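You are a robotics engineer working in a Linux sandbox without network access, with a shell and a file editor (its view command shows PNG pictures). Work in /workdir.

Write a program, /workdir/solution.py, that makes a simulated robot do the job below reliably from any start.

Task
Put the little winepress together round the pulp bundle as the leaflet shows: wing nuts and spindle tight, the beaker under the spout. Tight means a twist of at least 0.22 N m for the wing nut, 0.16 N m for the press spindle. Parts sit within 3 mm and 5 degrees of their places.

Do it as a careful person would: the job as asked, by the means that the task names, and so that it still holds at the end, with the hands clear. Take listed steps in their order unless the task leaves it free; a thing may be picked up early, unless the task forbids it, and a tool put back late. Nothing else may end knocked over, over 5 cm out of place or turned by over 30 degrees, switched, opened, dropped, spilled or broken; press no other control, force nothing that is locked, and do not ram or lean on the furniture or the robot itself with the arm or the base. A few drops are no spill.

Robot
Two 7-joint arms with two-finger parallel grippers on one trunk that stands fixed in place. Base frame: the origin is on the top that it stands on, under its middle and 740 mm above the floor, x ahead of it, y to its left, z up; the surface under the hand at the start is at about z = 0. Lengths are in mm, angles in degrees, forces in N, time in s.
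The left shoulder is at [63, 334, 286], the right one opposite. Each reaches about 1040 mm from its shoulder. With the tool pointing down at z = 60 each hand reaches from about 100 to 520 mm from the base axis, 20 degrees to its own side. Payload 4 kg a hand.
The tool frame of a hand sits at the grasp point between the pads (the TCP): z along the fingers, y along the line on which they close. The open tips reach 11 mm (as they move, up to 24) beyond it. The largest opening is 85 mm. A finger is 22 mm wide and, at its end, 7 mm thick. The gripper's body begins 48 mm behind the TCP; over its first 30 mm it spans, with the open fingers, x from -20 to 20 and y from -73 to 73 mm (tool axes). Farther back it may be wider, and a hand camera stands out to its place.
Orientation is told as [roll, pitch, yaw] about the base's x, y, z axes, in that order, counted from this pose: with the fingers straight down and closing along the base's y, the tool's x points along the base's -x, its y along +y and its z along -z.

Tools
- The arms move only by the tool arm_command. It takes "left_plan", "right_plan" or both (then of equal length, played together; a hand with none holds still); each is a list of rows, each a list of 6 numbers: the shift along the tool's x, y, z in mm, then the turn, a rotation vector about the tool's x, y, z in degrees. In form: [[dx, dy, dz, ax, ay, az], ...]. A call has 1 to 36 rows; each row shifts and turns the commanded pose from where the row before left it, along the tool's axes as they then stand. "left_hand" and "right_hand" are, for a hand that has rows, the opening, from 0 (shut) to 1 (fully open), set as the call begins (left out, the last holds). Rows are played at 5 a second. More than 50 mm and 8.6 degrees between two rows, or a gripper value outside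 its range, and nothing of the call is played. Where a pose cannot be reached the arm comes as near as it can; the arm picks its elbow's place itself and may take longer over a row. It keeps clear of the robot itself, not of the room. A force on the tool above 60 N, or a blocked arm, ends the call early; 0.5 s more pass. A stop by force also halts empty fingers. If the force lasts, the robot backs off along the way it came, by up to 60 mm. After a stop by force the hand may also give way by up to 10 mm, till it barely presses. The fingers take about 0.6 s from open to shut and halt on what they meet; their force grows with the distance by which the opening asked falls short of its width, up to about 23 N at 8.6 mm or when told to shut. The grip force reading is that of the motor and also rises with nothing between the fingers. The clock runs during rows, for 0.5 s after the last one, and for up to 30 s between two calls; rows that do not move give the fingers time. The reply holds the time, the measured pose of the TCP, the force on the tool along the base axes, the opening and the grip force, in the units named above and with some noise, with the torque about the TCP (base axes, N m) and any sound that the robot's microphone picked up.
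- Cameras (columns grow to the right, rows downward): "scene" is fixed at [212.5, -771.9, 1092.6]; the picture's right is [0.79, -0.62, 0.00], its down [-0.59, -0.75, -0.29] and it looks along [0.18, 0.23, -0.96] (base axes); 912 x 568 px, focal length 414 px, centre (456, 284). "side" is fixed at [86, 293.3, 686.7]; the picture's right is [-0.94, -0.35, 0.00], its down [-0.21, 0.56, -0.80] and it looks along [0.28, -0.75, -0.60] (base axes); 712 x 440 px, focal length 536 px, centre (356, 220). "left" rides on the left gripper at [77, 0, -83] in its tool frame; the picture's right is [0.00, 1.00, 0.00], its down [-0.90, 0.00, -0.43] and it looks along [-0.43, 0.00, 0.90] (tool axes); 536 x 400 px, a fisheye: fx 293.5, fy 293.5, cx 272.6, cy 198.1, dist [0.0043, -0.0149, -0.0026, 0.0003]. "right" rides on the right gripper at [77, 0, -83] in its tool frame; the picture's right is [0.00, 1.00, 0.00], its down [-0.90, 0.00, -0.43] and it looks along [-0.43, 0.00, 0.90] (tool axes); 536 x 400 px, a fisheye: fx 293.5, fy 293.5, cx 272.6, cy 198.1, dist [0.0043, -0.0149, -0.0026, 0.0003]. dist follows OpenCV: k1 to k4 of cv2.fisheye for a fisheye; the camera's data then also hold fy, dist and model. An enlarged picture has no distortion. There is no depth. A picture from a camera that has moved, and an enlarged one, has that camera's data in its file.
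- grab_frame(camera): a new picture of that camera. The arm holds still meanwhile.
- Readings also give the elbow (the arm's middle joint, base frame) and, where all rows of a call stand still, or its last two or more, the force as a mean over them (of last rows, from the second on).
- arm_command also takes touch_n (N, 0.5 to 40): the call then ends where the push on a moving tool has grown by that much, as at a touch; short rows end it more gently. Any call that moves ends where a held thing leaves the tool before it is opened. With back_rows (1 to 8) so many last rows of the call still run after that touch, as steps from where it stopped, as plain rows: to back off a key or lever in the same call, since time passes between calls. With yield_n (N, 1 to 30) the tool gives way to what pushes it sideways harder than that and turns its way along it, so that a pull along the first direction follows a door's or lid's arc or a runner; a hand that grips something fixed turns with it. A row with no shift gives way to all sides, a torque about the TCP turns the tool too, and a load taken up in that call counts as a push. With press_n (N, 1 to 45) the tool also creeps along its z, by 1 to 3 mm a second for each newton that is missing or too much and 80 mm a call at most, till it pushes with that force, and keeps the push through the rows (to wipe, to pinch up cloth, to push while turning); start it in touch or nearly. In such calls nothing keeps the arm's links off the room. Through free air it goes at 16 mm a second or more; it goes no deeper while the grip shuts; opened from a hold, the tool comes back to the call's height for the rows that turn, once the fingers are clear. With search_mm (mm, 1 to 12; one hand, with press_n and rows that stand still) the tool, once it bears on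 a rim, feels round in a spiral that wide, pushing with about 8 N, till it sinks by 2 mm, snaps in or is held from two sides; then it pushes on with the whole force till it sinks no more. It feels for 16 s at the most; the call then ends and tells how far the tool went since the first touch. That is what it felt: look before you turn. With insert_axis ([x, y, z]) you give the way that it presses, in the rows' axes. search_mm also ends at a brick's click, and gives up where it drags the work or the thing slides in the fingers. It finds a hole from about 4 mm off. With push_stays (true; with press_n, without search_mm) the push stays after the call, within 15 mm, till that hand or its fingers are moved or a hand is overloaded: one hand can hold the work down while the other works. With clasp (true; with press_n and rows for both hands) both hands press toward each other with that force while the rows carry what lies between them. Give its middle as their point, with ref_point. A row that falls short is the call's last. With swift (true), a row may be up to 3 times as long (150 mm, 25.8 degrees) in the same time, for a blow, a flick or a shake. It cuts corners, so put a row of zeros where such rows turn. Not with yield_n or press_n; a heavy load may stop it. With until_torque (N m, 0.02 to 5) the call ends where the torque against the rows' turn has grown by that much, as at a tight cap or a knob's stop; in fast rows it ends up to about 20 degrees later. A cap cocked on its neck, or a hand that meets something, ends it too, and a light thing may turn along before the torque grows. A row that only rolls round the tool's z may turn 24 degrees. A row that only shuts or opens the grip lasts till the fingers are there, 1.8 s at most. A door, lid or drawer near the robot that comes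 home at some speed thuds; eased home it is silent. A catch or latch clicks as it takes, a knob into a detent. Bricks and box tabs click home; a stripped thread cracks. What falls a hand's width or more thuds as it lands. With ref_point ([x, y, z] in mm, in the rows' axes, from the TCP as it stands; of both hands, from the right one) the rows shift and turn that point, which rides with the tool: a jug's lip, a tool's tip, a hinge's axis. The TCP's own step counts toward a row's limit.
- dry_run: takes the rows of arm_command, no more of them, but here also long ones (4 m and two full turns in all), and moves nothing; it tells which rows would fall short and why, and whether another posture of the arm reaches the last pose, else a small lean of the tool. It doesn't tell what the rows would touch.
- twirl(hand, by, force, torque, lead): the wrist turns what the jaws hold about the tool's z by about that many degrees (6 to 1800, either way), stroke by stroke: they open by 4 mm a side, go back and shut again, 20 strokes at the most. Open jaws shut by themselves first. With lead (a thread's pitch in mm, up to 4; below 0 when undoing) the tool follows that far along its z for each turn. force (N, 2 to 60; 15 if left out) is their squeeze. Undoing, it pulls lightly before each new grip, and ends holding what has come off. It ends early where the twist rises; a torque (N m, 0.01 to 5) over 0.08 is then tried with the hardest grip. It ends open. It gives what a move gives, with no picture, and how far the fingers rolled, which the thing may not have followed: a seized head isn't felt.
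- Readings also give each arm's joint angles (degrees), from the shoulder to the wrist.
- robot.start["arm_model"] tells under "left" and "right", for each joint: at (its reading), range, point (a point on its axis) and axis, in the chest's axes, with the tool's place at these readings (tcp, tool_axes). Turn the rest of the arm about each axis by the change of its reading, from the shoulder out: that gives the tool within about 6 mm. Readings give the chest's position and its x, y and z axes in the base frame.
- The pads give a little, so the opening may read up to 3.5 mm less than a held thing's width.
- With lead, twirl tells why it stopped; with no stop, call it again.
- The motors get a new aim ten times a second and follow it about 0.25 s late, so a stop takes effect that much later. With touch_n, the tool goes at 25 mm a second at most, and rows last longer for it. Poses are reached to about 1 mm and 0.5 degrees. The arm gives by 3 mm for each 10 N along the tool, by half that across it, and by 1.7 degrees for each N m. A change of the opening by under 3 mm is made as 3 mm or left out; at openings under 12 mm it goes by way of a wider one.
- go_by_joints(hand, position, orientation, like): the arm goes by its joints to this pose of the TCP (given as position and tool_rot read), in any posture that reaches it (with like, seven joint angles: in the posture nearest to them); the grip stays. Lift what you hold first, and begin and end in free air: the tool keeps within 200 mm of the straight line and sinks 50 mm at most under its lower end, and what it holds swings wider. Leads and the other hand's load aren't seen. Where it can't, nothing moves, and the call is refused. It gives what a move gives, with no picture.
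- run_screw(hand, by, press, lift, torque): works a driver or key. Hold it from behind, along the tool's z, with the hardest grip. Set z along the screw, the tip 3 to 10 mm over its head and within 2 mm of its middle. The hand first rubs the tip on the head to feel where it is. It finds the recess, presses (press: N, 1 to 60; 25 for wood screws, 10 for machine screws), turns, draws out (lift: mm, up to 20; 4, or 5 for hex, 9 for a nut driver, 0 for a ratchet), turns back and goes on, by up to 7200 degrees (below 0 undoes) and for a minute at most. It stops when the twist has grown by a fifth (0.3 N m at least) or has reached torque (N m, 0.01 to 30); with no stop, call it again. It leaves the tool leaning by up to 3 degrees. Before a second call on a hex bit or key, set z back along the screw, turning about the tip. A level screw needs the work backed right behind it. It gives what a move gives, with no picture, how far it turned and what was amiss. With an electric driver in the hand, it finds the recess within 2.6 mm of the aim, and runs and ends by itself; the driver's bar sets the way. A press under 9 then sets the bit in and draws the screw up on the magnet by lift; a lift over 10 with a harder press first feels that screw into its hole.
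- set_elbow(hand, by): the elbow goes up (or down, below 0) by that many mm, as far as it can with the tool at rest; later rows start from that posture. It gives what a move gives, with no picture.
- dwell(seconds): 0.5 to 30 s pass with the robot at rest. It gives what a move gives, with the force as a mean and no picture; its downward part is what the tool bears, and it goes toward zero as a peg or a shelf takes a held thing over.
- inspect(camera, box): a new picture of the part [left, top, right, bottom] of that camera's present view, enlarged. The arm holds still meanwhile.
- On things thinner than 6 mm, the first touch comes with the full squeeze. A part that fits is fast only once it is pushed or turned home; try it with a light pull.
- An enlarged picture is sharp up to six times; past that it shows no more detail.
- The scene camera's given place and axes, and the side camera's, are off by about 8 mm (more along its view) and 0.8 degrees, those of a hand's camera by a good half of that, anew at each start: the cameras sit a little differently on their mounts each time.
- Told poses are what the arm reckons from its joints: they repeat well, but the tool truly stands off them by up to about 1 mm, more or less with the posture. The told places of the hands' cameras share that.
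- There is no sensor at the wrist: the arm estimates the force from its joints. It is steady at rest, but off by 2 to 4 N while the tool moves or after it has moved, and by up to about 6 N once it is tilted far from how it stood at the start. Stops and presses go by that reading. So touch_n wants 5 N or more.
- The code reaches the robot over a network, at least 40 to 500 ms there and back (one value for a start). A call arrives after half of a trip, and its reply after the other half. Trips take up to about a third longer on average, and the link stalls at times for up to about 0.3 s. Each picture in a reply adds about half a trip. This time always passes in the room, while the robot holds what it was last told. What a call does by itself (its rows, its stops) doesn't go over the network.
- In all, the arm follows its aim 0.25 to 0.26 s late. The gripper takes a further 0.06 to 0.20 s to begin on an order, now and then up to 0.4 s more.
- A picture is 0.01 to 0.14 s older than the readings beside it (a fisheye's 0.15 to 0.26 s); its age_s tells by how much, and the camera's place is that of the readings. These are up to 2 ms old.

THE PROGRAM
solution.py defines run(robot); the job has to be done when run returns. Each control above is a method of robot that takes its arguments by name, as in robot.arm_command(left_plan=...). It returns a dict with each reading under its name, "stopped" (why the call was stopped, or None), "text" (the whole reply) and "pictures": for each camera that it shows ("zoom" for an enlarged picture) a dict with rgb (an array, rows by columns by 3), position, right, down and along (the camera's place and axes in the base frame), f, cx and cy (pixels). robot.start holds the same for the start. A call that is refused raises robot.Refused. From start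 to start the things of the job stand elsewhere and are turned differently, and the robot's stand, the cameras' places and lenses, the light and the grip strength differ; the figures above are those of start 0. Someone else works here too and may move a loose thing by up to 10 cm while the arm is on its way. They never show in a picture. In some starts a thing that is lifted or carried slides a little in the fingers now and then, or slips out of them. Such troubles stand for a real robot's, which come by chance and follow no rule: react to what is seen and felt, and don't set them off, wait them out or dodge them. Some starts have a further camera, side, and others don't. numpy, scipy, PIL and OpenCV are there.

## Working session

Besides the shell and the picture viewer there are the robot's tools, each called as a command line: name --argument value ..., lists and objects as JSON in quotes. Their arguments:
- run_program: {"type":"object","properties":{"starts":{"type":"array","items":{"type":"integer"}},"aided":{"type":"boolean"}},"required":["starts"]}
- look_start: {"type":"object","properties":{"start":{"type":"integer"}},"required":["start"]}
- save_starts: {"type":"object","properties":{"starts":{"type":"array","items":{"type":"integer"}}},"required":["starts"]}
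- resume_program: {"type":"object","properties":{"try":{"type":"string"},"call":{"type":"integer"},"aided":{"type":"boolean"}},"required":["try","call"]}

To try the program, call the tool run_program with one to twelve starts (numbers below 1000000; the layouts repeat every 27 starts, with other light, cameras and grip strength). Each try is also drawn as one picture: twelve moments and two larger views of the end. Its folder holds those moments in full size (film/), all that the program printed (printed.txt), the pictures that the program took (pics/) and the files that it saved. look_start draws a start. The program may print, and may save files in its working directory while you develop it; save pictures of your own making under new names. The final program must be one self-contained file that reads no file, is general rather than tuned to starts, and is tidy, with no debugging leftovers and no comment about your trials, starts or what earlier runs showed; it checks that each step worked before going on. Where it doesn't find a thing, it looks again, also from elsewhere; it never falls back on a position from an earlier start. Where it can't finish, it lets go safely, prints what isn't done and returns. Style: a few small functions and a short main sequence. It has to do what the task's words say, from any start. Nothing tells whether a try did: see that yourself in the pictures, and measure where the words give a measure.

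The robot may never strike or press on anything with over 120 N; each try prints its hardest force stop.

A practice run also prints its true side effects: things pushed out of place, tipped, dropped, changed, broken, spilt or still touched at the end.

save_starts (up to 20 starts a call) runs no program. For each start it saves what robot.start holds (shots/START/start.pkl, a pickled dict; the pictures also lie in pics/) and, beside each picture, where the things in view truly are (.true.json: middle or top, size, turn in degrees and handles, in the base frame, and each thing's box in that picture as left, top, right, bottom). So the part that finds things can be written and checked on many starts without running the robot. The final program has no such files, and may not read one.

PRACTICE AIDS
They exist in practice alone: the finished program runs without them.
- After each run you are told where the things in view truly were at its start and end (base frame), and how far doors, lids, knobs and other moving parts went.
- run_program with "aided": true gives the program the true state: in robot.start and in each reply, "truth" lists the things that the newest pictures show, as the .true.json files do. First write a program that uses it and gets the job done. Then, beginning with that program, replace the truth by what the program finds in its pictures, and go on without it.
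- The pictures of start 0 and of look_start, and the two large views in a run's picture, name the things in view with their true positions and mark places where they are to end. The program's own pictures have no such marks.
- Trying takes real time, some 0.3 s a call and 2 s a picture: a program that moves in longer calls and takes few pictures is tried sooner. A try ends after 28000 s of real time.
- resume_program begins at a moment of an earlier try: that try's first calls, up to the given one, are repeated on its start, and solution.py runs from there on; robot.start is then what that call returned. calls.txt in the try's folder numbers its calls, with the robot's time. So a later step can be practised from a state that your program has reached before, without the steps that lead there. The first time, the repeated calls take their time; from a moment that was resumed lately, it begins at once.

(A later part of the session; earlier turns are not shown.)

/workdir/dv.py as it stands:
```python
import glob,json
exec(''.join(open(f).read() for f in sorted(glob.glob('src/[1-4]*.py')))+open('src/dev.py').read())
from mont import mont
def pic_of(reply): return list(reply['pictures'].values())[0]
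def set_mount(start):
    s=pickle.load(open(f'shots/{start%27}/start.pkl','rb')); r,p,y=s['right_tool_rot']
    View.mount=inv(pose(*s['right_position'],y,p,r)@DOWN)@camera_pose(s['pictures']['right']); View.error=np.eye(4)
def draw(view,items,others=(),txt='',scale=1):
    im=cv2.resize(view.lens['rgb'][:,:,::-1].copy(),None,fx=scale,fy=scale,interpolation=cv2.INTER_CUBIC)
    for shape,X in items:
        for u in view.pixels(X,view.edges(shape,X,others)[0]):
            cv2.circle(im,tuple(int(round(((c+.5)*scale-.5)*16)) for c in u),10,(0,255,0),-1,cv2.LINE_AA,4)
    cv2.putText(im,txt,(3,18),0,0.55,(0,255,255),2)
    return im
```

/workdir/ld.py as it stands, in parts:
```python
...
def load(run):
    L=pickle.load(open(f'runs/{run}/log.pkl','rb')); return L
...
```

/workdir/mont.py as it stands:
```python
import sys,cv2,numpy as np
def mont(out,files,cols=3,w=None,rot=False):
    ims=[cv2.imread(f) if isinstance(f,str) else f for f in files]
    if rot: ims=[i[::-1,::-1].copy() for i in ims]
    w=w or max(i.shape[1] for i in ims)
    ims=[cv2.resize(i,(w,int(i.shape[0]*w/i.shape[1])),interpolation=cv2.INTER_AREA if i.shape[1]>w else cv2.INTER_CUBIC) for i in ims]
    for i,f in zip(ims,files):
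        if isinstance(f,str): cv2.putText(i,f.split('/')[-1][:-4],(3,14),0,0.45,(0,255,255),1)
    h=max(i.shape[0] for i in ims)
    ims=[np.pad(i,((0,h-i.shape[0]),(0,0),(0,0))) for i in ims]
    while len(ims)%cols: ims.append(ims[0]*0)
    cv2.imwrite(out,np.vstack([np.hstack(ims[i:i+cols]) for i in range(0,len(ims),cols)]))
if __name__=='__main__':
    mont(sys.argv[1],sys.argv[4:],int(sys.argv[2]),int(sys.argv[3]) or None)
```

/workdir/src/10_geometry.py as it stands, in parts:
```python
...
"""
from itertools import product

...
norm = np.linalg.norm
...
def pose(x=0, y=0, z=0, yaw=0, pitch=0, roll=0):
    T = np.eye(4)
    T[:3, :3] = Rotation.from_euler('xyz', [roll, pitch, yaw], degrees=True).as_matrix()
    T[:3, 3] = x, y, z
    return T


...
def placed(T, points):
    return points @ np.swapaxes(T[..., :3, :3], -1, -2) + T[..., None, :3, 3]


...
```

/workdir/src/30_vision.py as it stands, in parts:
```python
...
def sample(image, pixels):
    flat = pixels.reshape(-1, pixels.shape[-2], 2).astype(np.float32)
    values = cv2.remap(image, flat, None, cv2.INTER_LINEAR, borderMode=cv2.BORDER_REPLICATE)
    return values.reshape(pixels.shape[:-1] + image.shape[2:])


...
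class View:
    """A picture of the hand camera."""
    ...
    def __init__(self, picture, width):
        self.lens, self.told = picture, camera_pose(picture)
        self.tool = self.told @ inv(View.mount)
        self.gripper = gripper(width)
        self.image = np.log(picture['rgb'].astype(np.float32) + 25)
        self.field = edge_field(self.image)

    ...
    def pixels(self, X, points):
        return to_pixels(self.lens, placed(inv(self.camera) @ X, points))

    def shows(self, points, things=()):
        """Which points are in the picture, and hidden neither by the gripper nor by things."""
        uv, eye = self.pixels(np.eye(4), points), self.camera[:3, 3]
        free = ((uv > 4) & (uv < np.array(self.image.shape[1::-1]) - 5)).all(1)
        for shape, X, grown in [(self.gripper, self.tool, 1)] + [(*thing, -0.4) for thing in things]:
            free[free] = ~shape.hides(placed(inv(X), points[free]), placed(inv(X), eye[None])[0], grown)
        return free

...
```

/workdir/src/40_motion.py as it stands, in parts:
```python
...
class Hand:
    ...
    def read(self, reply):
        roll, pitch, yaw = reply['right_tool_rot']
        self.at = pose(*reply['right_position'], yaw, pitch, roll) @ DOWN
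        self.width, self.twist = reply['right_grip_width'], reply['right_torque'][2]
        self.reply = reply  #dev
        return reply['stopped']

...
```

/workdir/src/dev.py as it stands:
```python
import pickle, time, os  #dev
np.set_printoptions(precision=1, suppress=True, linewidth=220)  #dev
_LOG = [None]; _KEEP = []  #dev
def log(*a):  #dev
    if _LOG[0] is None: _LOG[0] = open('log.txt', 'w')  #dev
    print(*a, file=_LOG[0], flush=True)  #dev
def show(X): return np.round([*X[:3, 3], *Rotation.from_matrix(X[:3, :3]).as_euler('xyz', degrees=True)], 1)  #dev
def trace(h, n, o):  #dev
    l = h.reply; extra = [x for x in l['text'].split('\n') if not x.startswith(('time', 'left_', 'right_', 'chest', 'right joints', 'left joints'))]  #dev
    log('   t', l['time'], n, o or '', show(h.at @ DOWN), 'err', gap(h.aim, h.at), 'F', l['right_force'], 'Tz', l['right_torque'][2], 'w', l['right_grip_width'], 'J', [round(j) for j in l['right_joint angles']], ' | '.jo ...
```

View /workdir/my/m1.png

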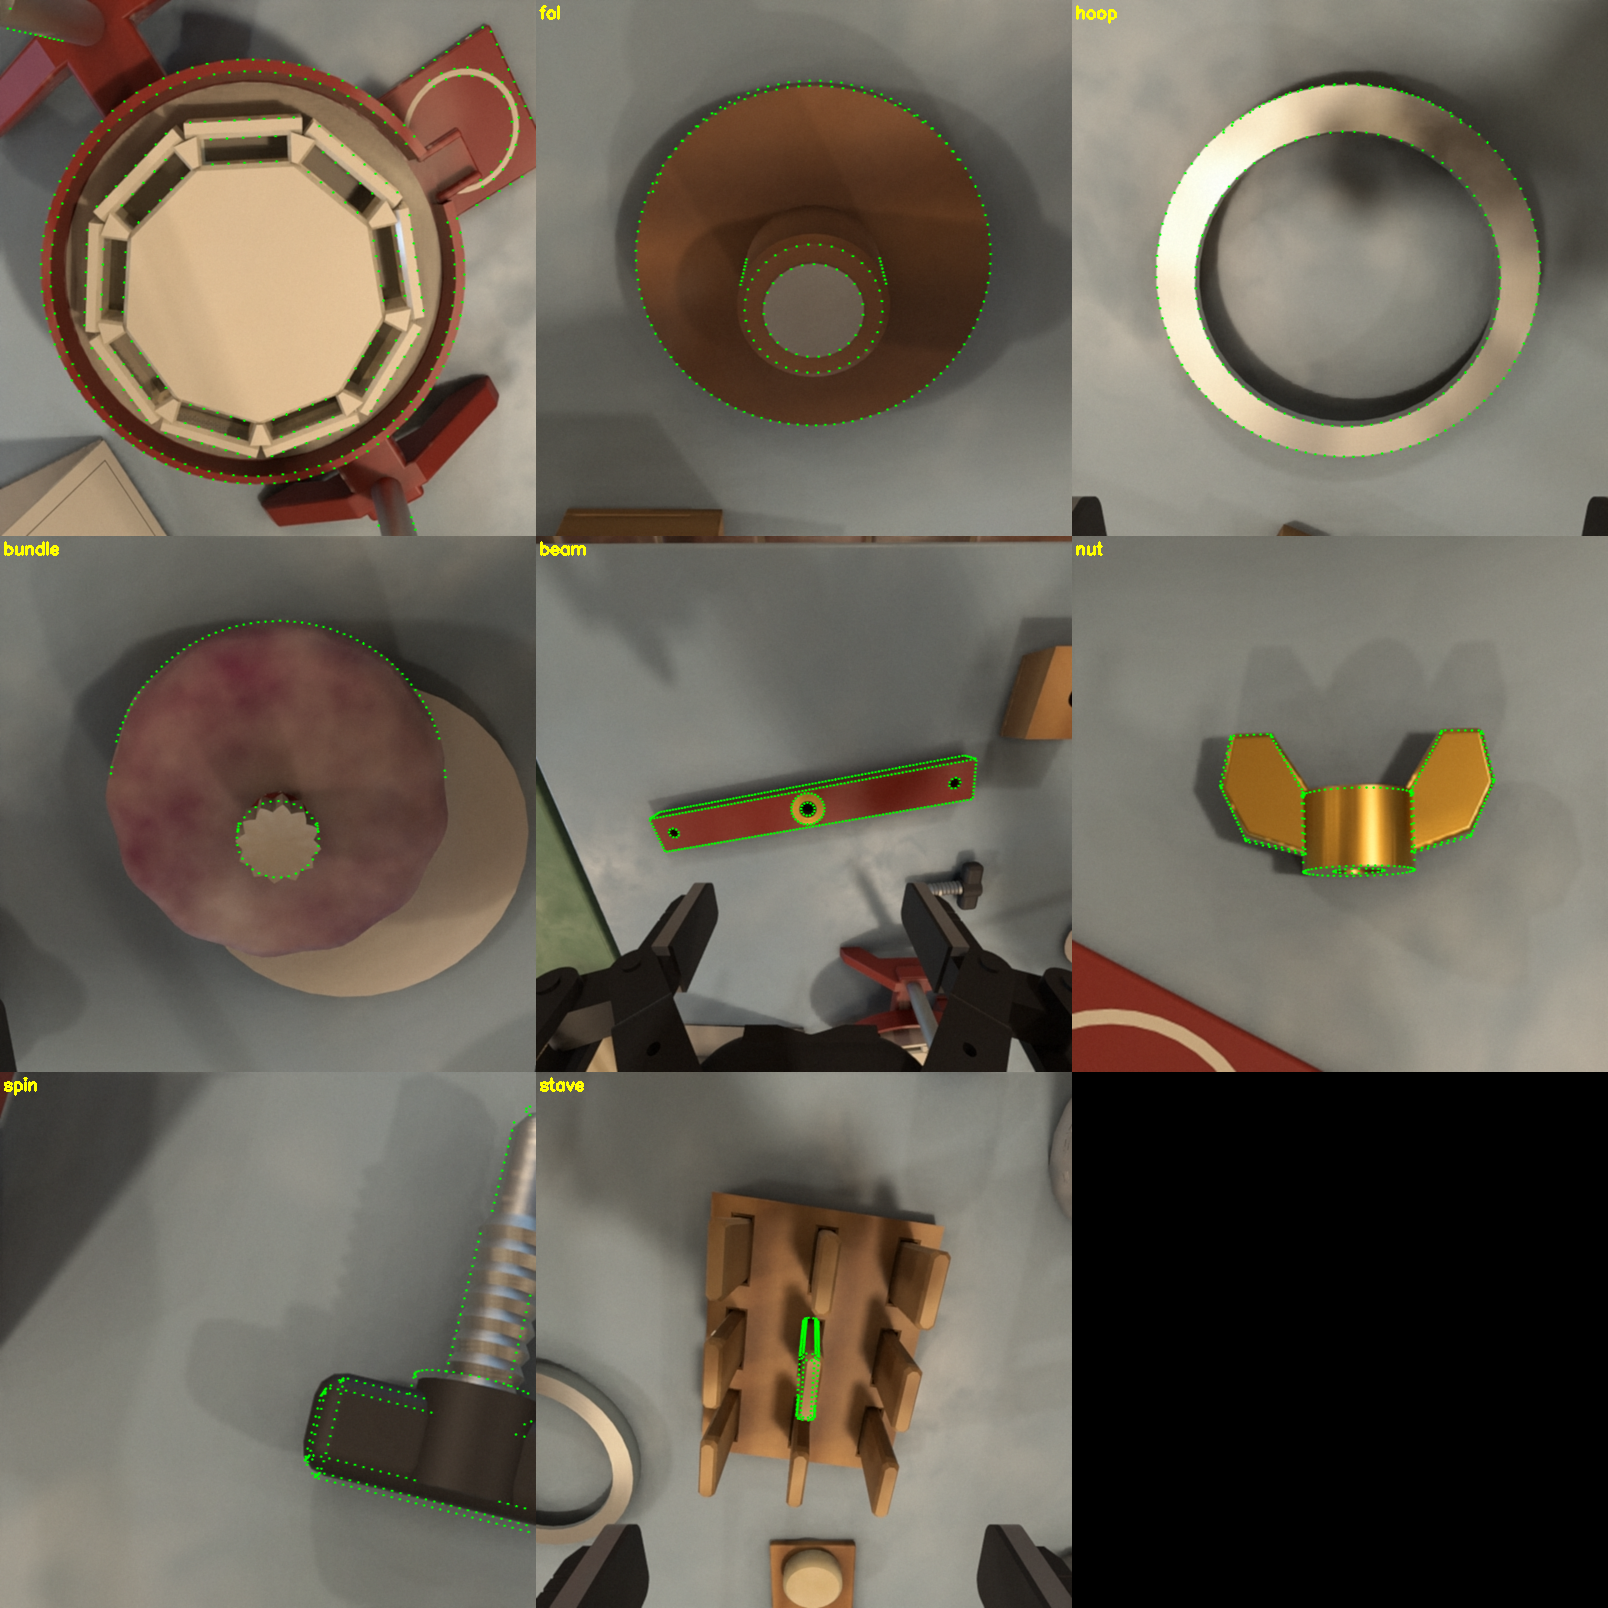

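```bash
cd /workdir && cat > src/20_shapes.py <<'EOF'


# ---------------------------------------------------------------- shapes

def circle(r, z, x=0, y=0, start=0, end=360, corners=48):
    a = np.radians(np.linspace(start, end, corners + 1))
    return np.column_stack([x + r * np.cos(a), y + r * np.sin(a), np.full_like(a, z)])


def rod(r, z0, z1, x=0, y=0):
    return np.vstack([circle(r, z, x, y, corners=int(np.clip(r, 16, 32)))[1:] for z in (z0, z1)])


def box(xs, ys, zs):
    return np.array(list(product(xs, ys, zs)), float)


def wall(r0, r1, z0, z1):
    """A ring, as convex pieces."""
    return [np.vstack([circle(r, z, 0, 0, a, a + 30, 2) for r in (r0, r1) for z in (z0, z1)])
            for a in range(0, 360, 30)]


def dots(line, spacing):
    """Points spread along a line, each followed by the line's direction there."""
    line = np.asarray(line, float)
    pieces = np.diff(line, axis=0)
    lengths = norm(pieces, axis=1)
    ends = np.cumsum(lengths)
    count = max(1, round(ends[-1] / spacing))
    along = (np.arange(count) + 0.5) / count * ends[-1]
    i = np.searchsorted(ends, along)
    ways = pieces[i] / lengths[i, None]
    return np.hstack([line[i + 1] - ways * (ends[i] - along)[:, None], ways])


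def creases(solid, spacing):
    """Dots on the edges of a convex solid, each followed by the two planes that meet there."""
    hull = ConvexHull(solid)
    planes = hull.equations
    return np.array([[*dot, *planes[i], *planes[j]]
                     for i, near in enumerate(hull.neighbors) for k, j in enumerate(near)
                     if j > i and planes[i, :3] @ planes[j, :3] < 0.9999
                     for dot in dots(solid[np.delete(hull.simplices[i], k)], spacing)])


class Shape:
    """Convex solids whose outlines show, further lines that show, and solids that only add bulk."""

    def __init__(self, outlined, lines=(), bulk=(), spacing=3):
        self.solids = [*outlined, *bulk]
        self.creases = np.vstack([np.zeros((0, 14))] + [creases(solid, spacing) for solid in outlined])
        self.marks = np.vstack([np.zeros((0, 6))] + [dots(line, spacing) for line in lines])
        skin = np.vstack(self.solids + [creases(solid, 12)[:, :3] for solid in self.solids])
        self.skin = skin[np.unique(np.round(skin / 5), axis=0, return_index=True)[1]]
        faces = [np.unique(ConvexHull(solid).equations.round(3), axis=0) for solid in self.solids]
        self.faces = np.array([np.resize(f, (max(map(len, faces)), 4)) for f in faces])

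    def outline(self, eye):
        """The points at which an eye may see an edge, and the edges' directions."""
        facing = self.creases[:, 6:].reshape(-1, 2, 4) @ [*eye, 1] > 0
        edges = np.vstack([self.marks, self.creases[facing[:, 0] != facing[:, 1], :6]])
        return edges[:, :3], edges[:, 3:]

    def hides(self, points, eye, grown):
        """Which points are behind this shape as seen from eye, if it is grown by so much."""
        normals, offsets = self.faces[..., :3], self.faces[..., 3] - grown
        a, b = np.tensordot(points, normals, (1, 2)) + offsets, normals @ eye + offsets
        t = a / (a - b + 1e-9)
        enter, leave = np.where(a > 0, t, 0).max(2), np.where(b > 0, t, 1).min(2)
        return ((enter < leave) & ~((a > 0) & (b > 0)).any(2)).any(1)


def finger_reach(width):
    """How far the fingertips stand out beyond the TCP."""
    return 24.3 - 57 * (1 - np.cos(np.arcsin(width / 114 - 0.099)))


@lru_cache(None)
def gripper(width):
    tip, y = finger_reach(width), width / 2
    solids = [box((-20, 20), (-45, 45), (-106, -50)), box((-56, 0), (-19, 19), (-127, -83)),
              box((0, 78), (-45, 45), (-180, -140)), rod(44, -310, -104),
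              np.vstack([box((89, 101), (-15, 15), (-90, -122)), box((30, 80), (-15, 15), (-104, -122))])]
    for s in (-1, 1):
        solids += [np.vstack([box((-11, 11), (s * y, s * (y + 7)), (tip,)),
                              box((-11, 11), (s * y, s * (y + 14)), (tip - 14, tip - 38))]),
                   np.vstack([box((-17, 17), (s * y, s * (y + 26)), (tip - 40,)),
                              box((-19, 19), (s * 5, s * (64 + width / 9)), (-60, -90))])]
    return Shape([], bulk=solids)


def press_shape():
    posts = [rod(*sizes, x) for x in (-125, 125) for sizes in ((8, 46, 172), (4, 172, 202))]
    bulk = [rod(91.8, 50, 70), rod(72, 70, 76), box((-34, 34), (-147, -70), (0, 4)),
            box((-30, 30), (-88, -70), (4, 50)), box((-11, 11), (-111, -88), (53, 66)),
            box((-139, 139), (-17, 17), (18, 46))] + [box((x, x + 24), (-95, 95), (0, 34)) for x in (-137, 113)]
    lines = [circle(r, 70, start=-80, end=260) for r in (87.7, 91.8)]
    lines += [circle(r, 4, 0, -116, 150, 390) for r in (24.5, 27.8)]
    lines += [[(-34, -105, 4), (-34, -147, 4), (34, -147, 4), (34, -105, 4)]]
    for slot, (y, z, half) in product(SLOTS, ((-4.7, 18.3, 16), (4.6, 18.3, 16), (11.1, 20.6, 23))):
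        lines.append(placed(slot, box((-half, half), (y,), (z,))))
    return Shape(posts, lines, bulk, 6)


def stave_shape():
    solid = np.vstack([box((-17, 17), (-3, 3), (2.5, 91.5)), box((-15.5, 15.5), (-4.5, 4.5), (2.5, 91.5)),
                       box((-14.5, 14.5), (-2.5, 2.5), (0, 94))])
    return Shape([solid], spacing=2.5)


def beam_shape():
    holes = [circle(r, 18, x) for r, x in ((6, 0), (14.5, 0), (4.5, -125), (4.5, 125))]
    top = box((-141, 141), (-17, 17), (18,))[[0, 1, 3, 2, 0]]
    return Shape([box((-141, 141), (-17, 17), (0, 18))], [top, *holes])


def nut_shape():
    corners = (9, 3), (19, 5.5), (23, 14.5), (21, 22.5), (14.3, 22.7), (9, 13)
    wings = [np.array([(s * x, y, z) for x, z in corners for y in (-2, 2)]) for s in (-1, 1)]
    return Shape([rod(9.4, 0, 12.6), *wings], [circle(4.3, 0), circle(4.3, 12.6), circle(9.4, 12.6)], spacing=1.5)


def spindle_shape():
    bar = np.vstack([box((-26, 26), (-5.5, 5.5), (58.5, 70.5)), box((-23.5, 23.5), (-8, 8), (58.5, 70.5)),
                     box((-23.5, 23.5), (-5.5, 5.5), (56, 73))])
    pilot = np.vstack([rod(3, 0, 1), rod(4.5, 3, 22)])
    return Shape([bar, pilot, rod(5.6, 21, 52), rod(11, 51, 73)], spacing=2)


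SLOTS = [pose(yaw=40 * k - 160) @ pose(0, 59.5, 58) for k in range(9)]
PRESS, STAVE, BEAM, NUT, SPINDLE = press_shape(), stave_shape(), beam_shape(), nut_shape(), spindle_shape()
BUNDLE = Shape([np.vstack([rod(49.5, 12, 24), rod(42, 2, 32)])], [circle(10.5, 55)], [rod(10.5, 32, 55)], 2)
HOOP = Shape([], [circle(56.2, 19), circle(70.5, 19), circle(70.5, 0)],
             wall(56.2, 70.5, 16, 19) + wall(68, 70.5, 0, 16), 4)
FOLLOWER = Shape([rod(52, 0, 13), rod(20, 13, 42)], [circle(52, 13), circle(13, 45)])
BEAKER = Shape([rod(24, 0, 38)], [circle(24, 38), circle(21.5, 38)], spacing=2)
EOF
sed -i 's/^from itertools import product/from functools import lru_cache\nfrom itertools import product/' src/10_geometry.py; sed -i 's/self.gripper = gripper(width)/self.gripper = gripper(round(width))/' src/30_vision.py
cat >> dv.py <<'EOF'
def truth(s):
    out={}
    for cam in ('scene','side','right','left'):
        try: d=json.load(open(f'shots/{s%27}/pics/000_{cam}.true.json'))
        except Exception: continue
        for t in d['things']: out[(t['name'],tuple(t['centre']))]=t
    return list(out.values())
def runview(f,width=85):
    d=json.load(open(f[:-4]+'.json')); d['rgb']=cv2.imread(f)[:,:,::-1]; return View(d,width)
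EOF
cat runs/013_start0/pics/082_zoom.json | head -c 700; echo; cat > tc.py <<'EOF'
exec(open('dv.py').read())
spec={'winepress base':None,'oak stave':box((-8,8),(0,),(94,)),'tied pulp bundle':circle(32,33,corners=10),'wooden follower':circle(38,13,corners=10),'crossbeam':box((-90,-50,50,90),(0,),(18,)),'juice beaker':circle(23,37,corners=12),'steel hoop':circle(63,19,corners=10),'wing nut':np.array([[0,0,12.]])}
res={}
for s in (3,8,12,14,19,26):
    set_mount(s)
    for f in sorted(glob.glob(f'runs/006_start{s}/pics/0[1-9]*_right.png'))[1:]:
        v=runview(f); im=np.log(v.lens['rgb'].astype(np.float32)+4)
        ch=np.dstack([im[...,0]-im[...,1],im[...,2]-im[...,1],im[...,1]])
        g=box(range(50,600,20),range(-620,100,20),(0,)); g=g[v.shows(g)]
        if len(g)<30: continue
        ref=np.median(sample(ch,v.pixels(np.eye(4),g)),0); res.setdefault('table',[]).append(ref[None])
        for t in truth(s):
            X=pose(*t['centre'][:2],t['foot_top_z'][0],t['yaw']); p=spec.get(t['name'])
            if t['name']=='winepress base': X=X@pose(0,27.5); p=circle(90,70,corners=20)
            p=placed(X,p); p=p[v.shows(p)]
            if len(p): res.setdefault(t['name'],[]).append(sample(ch,v.pixels(np.eye(4),p))-ref)
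np.set_printoptions(precision=2)
for k,r in res.items():
    r=np.vstack(r); h=np.degrees(np.arctan2(r[:,1],r[:,0])); m=np.hypot(r[:,0],r[:,1])
    print(k,len(r),'hue',np.percentile(h,[10,25,50,75,90]).round(),'sat',np.percentile(m,[10,25,50,75,90]),'lum',np.percentile(r[:,2],[10,50,90]))
EOF
python3 tc.py
```

```text
{"position": [364.3, -196.4, 153.9], "right": [-0.0061, 1.0, -0.0067], "down": [0.9039, 0.0084, 0.4278], "along": [0.4279, -0.0035, -0.9039], "f": 246.7, "cx": 294.2, "cy": 263.5, "age_s": 0.229}
table 30 hue [-83. -77. -64. -60. -55.] sat [0.05 0.06 0.08 0.1  0.11] lum [4.98 5.13 5.26]
winepress base 442 hue [-34. -20. -13.  -8.   3.] sat [0.09 0.26 0.51 0.72 0.87] lum [-1.25 -0.72 -0.05]
oak stave 241 hue [-59. -56. -53. -51. -47.] sat [0.03 0.36 0.45 0.55 0.62] lum [-0.82 -0.09  0.11]
tied pulp bundle 302 hue [-20. -13.  -8.  -2.   3.] sat [0.24 0.28 0.32 0.37 0.41] lum [-0.67 -0.36 -0.05]
wooden follower 190 hue [-44. -43. -41. -39. -37.] sat [0.4  0.48 0.56 0.6  0.62] lum [-1.   -0.74 -0.44]
crossbeam 52 hue [-14. -14. -13. -12. -10.] sat [0.79 0.83 0.94 1.06 1.09] lum [-1.2  -1.03 -0.75]
juice beaker 293 hue [-45. -18.  77. 108. 128.] sat [0.02 0.06 0.1  0.17 0.23] lum [-0.91 -0.49 -0.04]
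wing nut 17 hue [-72. -68. -66. -57.  24.] sat [0.06 0.08 0.35 0.56 0.69] lum [-0.57 -0.26 -0.04]
steel hoop 188 hue [-91. -58. -44.  50. 109.] sat [0.02 0.04 0.07 0.12 0.15] lum [-0.37  0.17  0.4 ]
```

```bash
cd /workdir; ls; ls src; cat src/10_geometry.py src/20_shapes.py
```

```text
all_truth.txt
dv.py
g1.py
g2.py
g3.py
g4.py
geo.py
ld.py
lib0.py
lib1.py
mont.py
my
pics
runs
shots
solution.py
src
start0
t1.py
tc.py
tj.py
tv.py
10_geometry.py
20_shapes.py
30_vision.py
40_motion.py
dev.py
"""Put the little winepress together with the right arm, guided by its hand camera.

Parts are found by matching their edges to pictures. Poses are 4 x 4 matrices; lengths are
in mm and angles in degrees. A part's origin is the middle of its underside.
"""
from functools import lru_cache
from itertools import product

import cv2
import numpy as np
from scipy.optimize import least_squares
from scipy.spatial import ConvexHull
from scipy.spatial.transform import Rotation

norm = np.linalg.norm
inv = np.linalg.inv


class Failed(Exception):
    """A step did not work; the message says what went wrong."""


# ---------------------------------------------------------------- geometry

def pose(x=0, y=0, z=0, yaw=0, pitch=0, roll=0):
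    T = np.eye(4)
    T[:3, :3] = Rotation.from_euler('xyz', [roll, pitch, yaw], degrees=True).as_matrix()
    T[:3, 3] = x, y, z
    return T


def step(rows):
    """The poses that rows of a shift and a rotation vector stand for."""
    rows = np.asarray(rows, float)
    T = np.zeros(rows.shape[:-1] + (4, 4))
    turns = Rotation.from_rotvec(np.radians(rows[..., 3:]).reshape(-1, 3)).as_matrix()
    T[..., :3, :3] = turns.reshape(rows.shape[:-1] + (3, 3))
    T[..., :3, 3], T[..., 3, 3] = rows[..., :3], 1
    return T


def gap(A, B):
    """The shift and the rotation vector that lead from A to B, in the axes of A."""
    D = inv(A) @ B
    turn = Rotation.from_matrix(D[..., :3, :3]).as_rotvec()
    return np.concatenate([D[..., :3, 3], np.degrees(turn)], -1)


def placed(T, points):
    return points @ np.swapaxes(T[..., :3, :3], -1, -2) + T[..., None, :3, 3]


def raised(T, by):
    return pose(z=by) @ T


def bearing(v):
    return np.degrees(np.arctan2(v[..., 1], v[..., 0]))


def tilt(T):
    return np.degrees(np.arccos(np.clip(T[..., 2, 2], -1, 1)))


def level(T):
    """T, stood upright."""
    return pose(*T[:3, 3], bearing(T[:3, 0]))


DOWN = pose(pitch=180)


# ---------------------------------------------------------------- shapes

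def circle(r, z, x=0, y=0, start=0, end=360, corners=48):
    a = np.radians(np.linspace(start, end, corners + 1))
    return np.column_stack([x + r * np.cos(a), y + r * np.sin(a), np.full_like(a, z)])


def rod(r, z0, z1, x=0, y=0):
    return np.vstack([circle(r, z, x, y, corners=int(np.clip(r, 16, 32)))[1:] for z in (z0, z1)])


def box(xs, ys, zs):
    return np.array(list(product(xs, ys, zs)), float)


def wall(r0, r1, z0, z1):
    """A ring, as convex pieces."""
    return [np.vstack([circle(r, z, 0, 0, a, a + 30, 2) for r in (r0, r1) for z in (z0, z1)])
            for a in range(0, 360, 30)]


def dots(line, spacing):
    """Points spread along a line, each followed by the line's direction there."""
    line = np.asarray(line, float)
    pieces = np.diff(line, axis=0)
    lengths = norm(pieces, axis=1)
    ends = np.cumsum(lengths)
    count = max(1, round(ends[-1] / spacing))
    along = (np.arange(count) + 0.5) / count * ends[-1]
    i = np.searchsorted(ends, along)
    ways = pieces[i] / lengths[i, None]
    return np.hstack([line[i + 1] - ways * (ends[i] - along)[:, None], ways])


def creases(solid, spacing):
    """Dots on the edges of a convex solid, each followed by the two planes that meet there."""
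    hull = ConvexHull(solid)
    planes = hull.equations
    return np.array([[*dot, *planes[i], *planes[j]]
                     for i, near in enumerate(hull.neighbors) for k, j in enumerate(near)
                     if j > i and planes[i, :3] @ planes[j, :3] < 0.9999
                     for dot in dots(solid[np.delete(hull.simplices[i], k)], spacing)])


class Shape:
    """Convex solids whose outlines show, further lines that show, and solids that only add bulk."""

    def __init__(self, outlined, lines=(), bulk=(), spacing=3):
        self.solids = [*outlined, *bulk]
        self.creases = np.vstack([np.zeros((0, 14))] + [creases(solid, spacing) for solid in outlined])
        self.marks = np.vstack([np.zeros((0, 6))] + [dots(line, spacing) for line in lines])
        skin = np.vstack(self.solids + [creases(solid, 12)[:, :3] for solid in self.solids])
        self.skin = skin[np.unique(np.round(skin / 5), axis=0, return_index=True)[1]]
        faces = [np.unique(ConvexHull(solid).equations.round(3), axis=0) for solid in self.solids]
        self.faces = np.array([np.resize(f, (max(map(len, faces)), 4)) for f in faces])

    def outline(self, eye):
        """The points at which an eye may see an edge, and the edges' directions."""
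        facing = self.creases[:, 6:].reshape(-1, 2, 4) @ [*eye, 1] > 0
        edges = np.vstack([self.marks, self.creases[facing[:, 0] != facing[:, 1], :6]])
        return edges[:, :3], edges[:, 3:]

    def hides(self, points, eye, grown):
        """Which points are behind this shape as seen from eye, if it is grown by so much."""
        normals, offsets = self.faces[..., :3], self.faces[..., 3] - grown
        a, b = np.tensordot(points, normals, (1, 2)) + offsets, normals @ eye + offsets
        t = a / (a - b + 1e-9)
        enter, leave = np.where(a > 0, t, 0).max(2), np.where(b > 0, t, 1).min(2)
        return ((enter < leave) & ~((a > 0) & (b > 0)).any(2)).any(1)


def finger_reach(width):
    """How far the fingertips stand out beyond the TCP."""
    return 24.3 - 57 * (1 - np.cos(np.arcsin(width / 114 - 0.099)))


@lru_cache(None)
def gripper(width):
    tip, y = finger_reach(width), width / 2
    solids = [box((-20, 20), (-45, 45), (-106, -50)), box((-56, 0), (-19, 19), (-127, -83)),
              box((0, 78), (-45, 45), (-180, -140)), rod(44, -310, -104),
              np.vstack([box((89, 101), (-15, 15), (-90, -122)), box((30, 80), (-15, 15), (-104, -122))])]
    for s in (-1, 1):
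        solids += [np.vstack([box((-11, 11), (s * y, s * (y + 7)), (tip,)),
                              box((-11, 11), (s * y, s * (y + 14)), (tip - 14, tip - 38))]),
                   np.vstack([box((-17, 17), (s * y, s * (y + 26)), (tip - 40,)),
                              box((-19, 19), (s * 5, s * (64 + width / 9)), (-60, -90))])]
    return Shape([], bulk=solids)


def press_shape():
    posts = [rod(*sizes, x) for x in (-125, 125) for sizes in ((8, 46, 172), (4, 172, 202))]
    bulk = [rod(91.8, 50, 70), rod(72, 70, 76), box((-34, 34), (-147, -70), (0, 4)),
            box((-30, 30), (-88, -70), (4, 50)), box((-11, 11), (-111, -88), (53, 66)),
            box((-139, 139), (-17, 17), (18, 46))] + [box((x, x + 24), (-95, 95), (0, 34)) for x in (-137, 113)]
    lines = [circle(r, 70, start=-80, end=260) for r in (87.7, 91.8)]
    lines += [circle(r, 4, 0, -116, 150, 390) for r in (24.5, 27.8)]
    lines += [[(-34, -105, 4), (-34, -147, 4), (34, -147, 4), (34, -105, 4)]]
    for slot, (y, z, half) in product(SLOTS, ((-4.7, 18.3, 16), (4.6, 18.3, 16), (11.1, 20.6, 23))):
        lines.append(placed(slot, box((-half, half), (y,), (z,))))
    return Shape(posts, lines, bulk, 6)


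def stave_shape():
    solid = np.vstack([box((-17, 17), (-3, 3), (2.5, 91.5)), box((-15.5, 15.5), (-4.5, 4.5), (2.5, 91.5)),
                       box((-14.5, 14.5), (-2.5, 2.5), (0, 94))])
    return Shape([solid], spacing=2.5)


def beam_shape():
    holes = [circle(r, 18, x) for r, x in ((6, 0), (14.5, 0), (4.5, -125), (4.5, 125))]
    top = box((-141, 141), (-17, 17), (18,))[[0, 1, 3, 2, 0]]
    return Shape([box((-141, 141), (-17, 17), (0, 18))], [top, *holes])


def nut_shape():
    corners = (9, 3), (19, 5.5), (23, 14.5), (21, 22.5), (14.3, 22.7), (9, 13)
    wings = [np.array([(s * x, y, z) for x, z in corners for y in (-2, 2)]) for s in (-1, 1)]
    return Shape([rod(9.4, 0, 12.6), *wings], [circle(4.3, 0), circle(4.3, 12.6), circle(9.4, 12.6)], spacing=1.5)


def spindle_shape():
    bar = np.vstack([box((-26, 26), (-5.5, 5.5), (58.5, 70.5)), box((-23.5, 23.5), (-8, 8), (58.5, 70.5)),
                     box((-23.5, 23.5), (-5.5, 5.5), (56, 73))])
    pilot = np.vstack([rod(3, 0, 1), rod(4.5, 3, 22)])
    return Shape([bar, pilot, rod(5.6, 21, 52), rod(11, 51, 73)], spacing=2)


SLOTS = [pose(yaw=40 * k - 160) @ pose(0, 59.5, 58) for k in range(9)]
PRESS, STAVE, BEAM, NUT, SPINDLE = press_shape(), stave_shape(), beam_shape(), nut_shape(), spindle_shape()
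BUNDLE = Shape([np.vstack([rod(49.5, 12, 24), rod(42, 2, 32)])], [circle(10.5, 55)], [rod(10.5, 32, 55)], 2)
HOOP = Shape([], [circle(56.2, 19), circle(70.5, 19), circle(70.5, 0)],
             wall(56.2, 70.5, 16, 19) + wall(68, 70.5, 0, 16), 4)
FOLLOWER = Shape([rod(52, 0, 13), rod(20, 13, 42)], [circle(52, 13), circle(13, 45)])
BEAKER = Shape([rod(24, 0, 38)], [circle(24, 38), circle(21.5, 38)], spacing=2)
```

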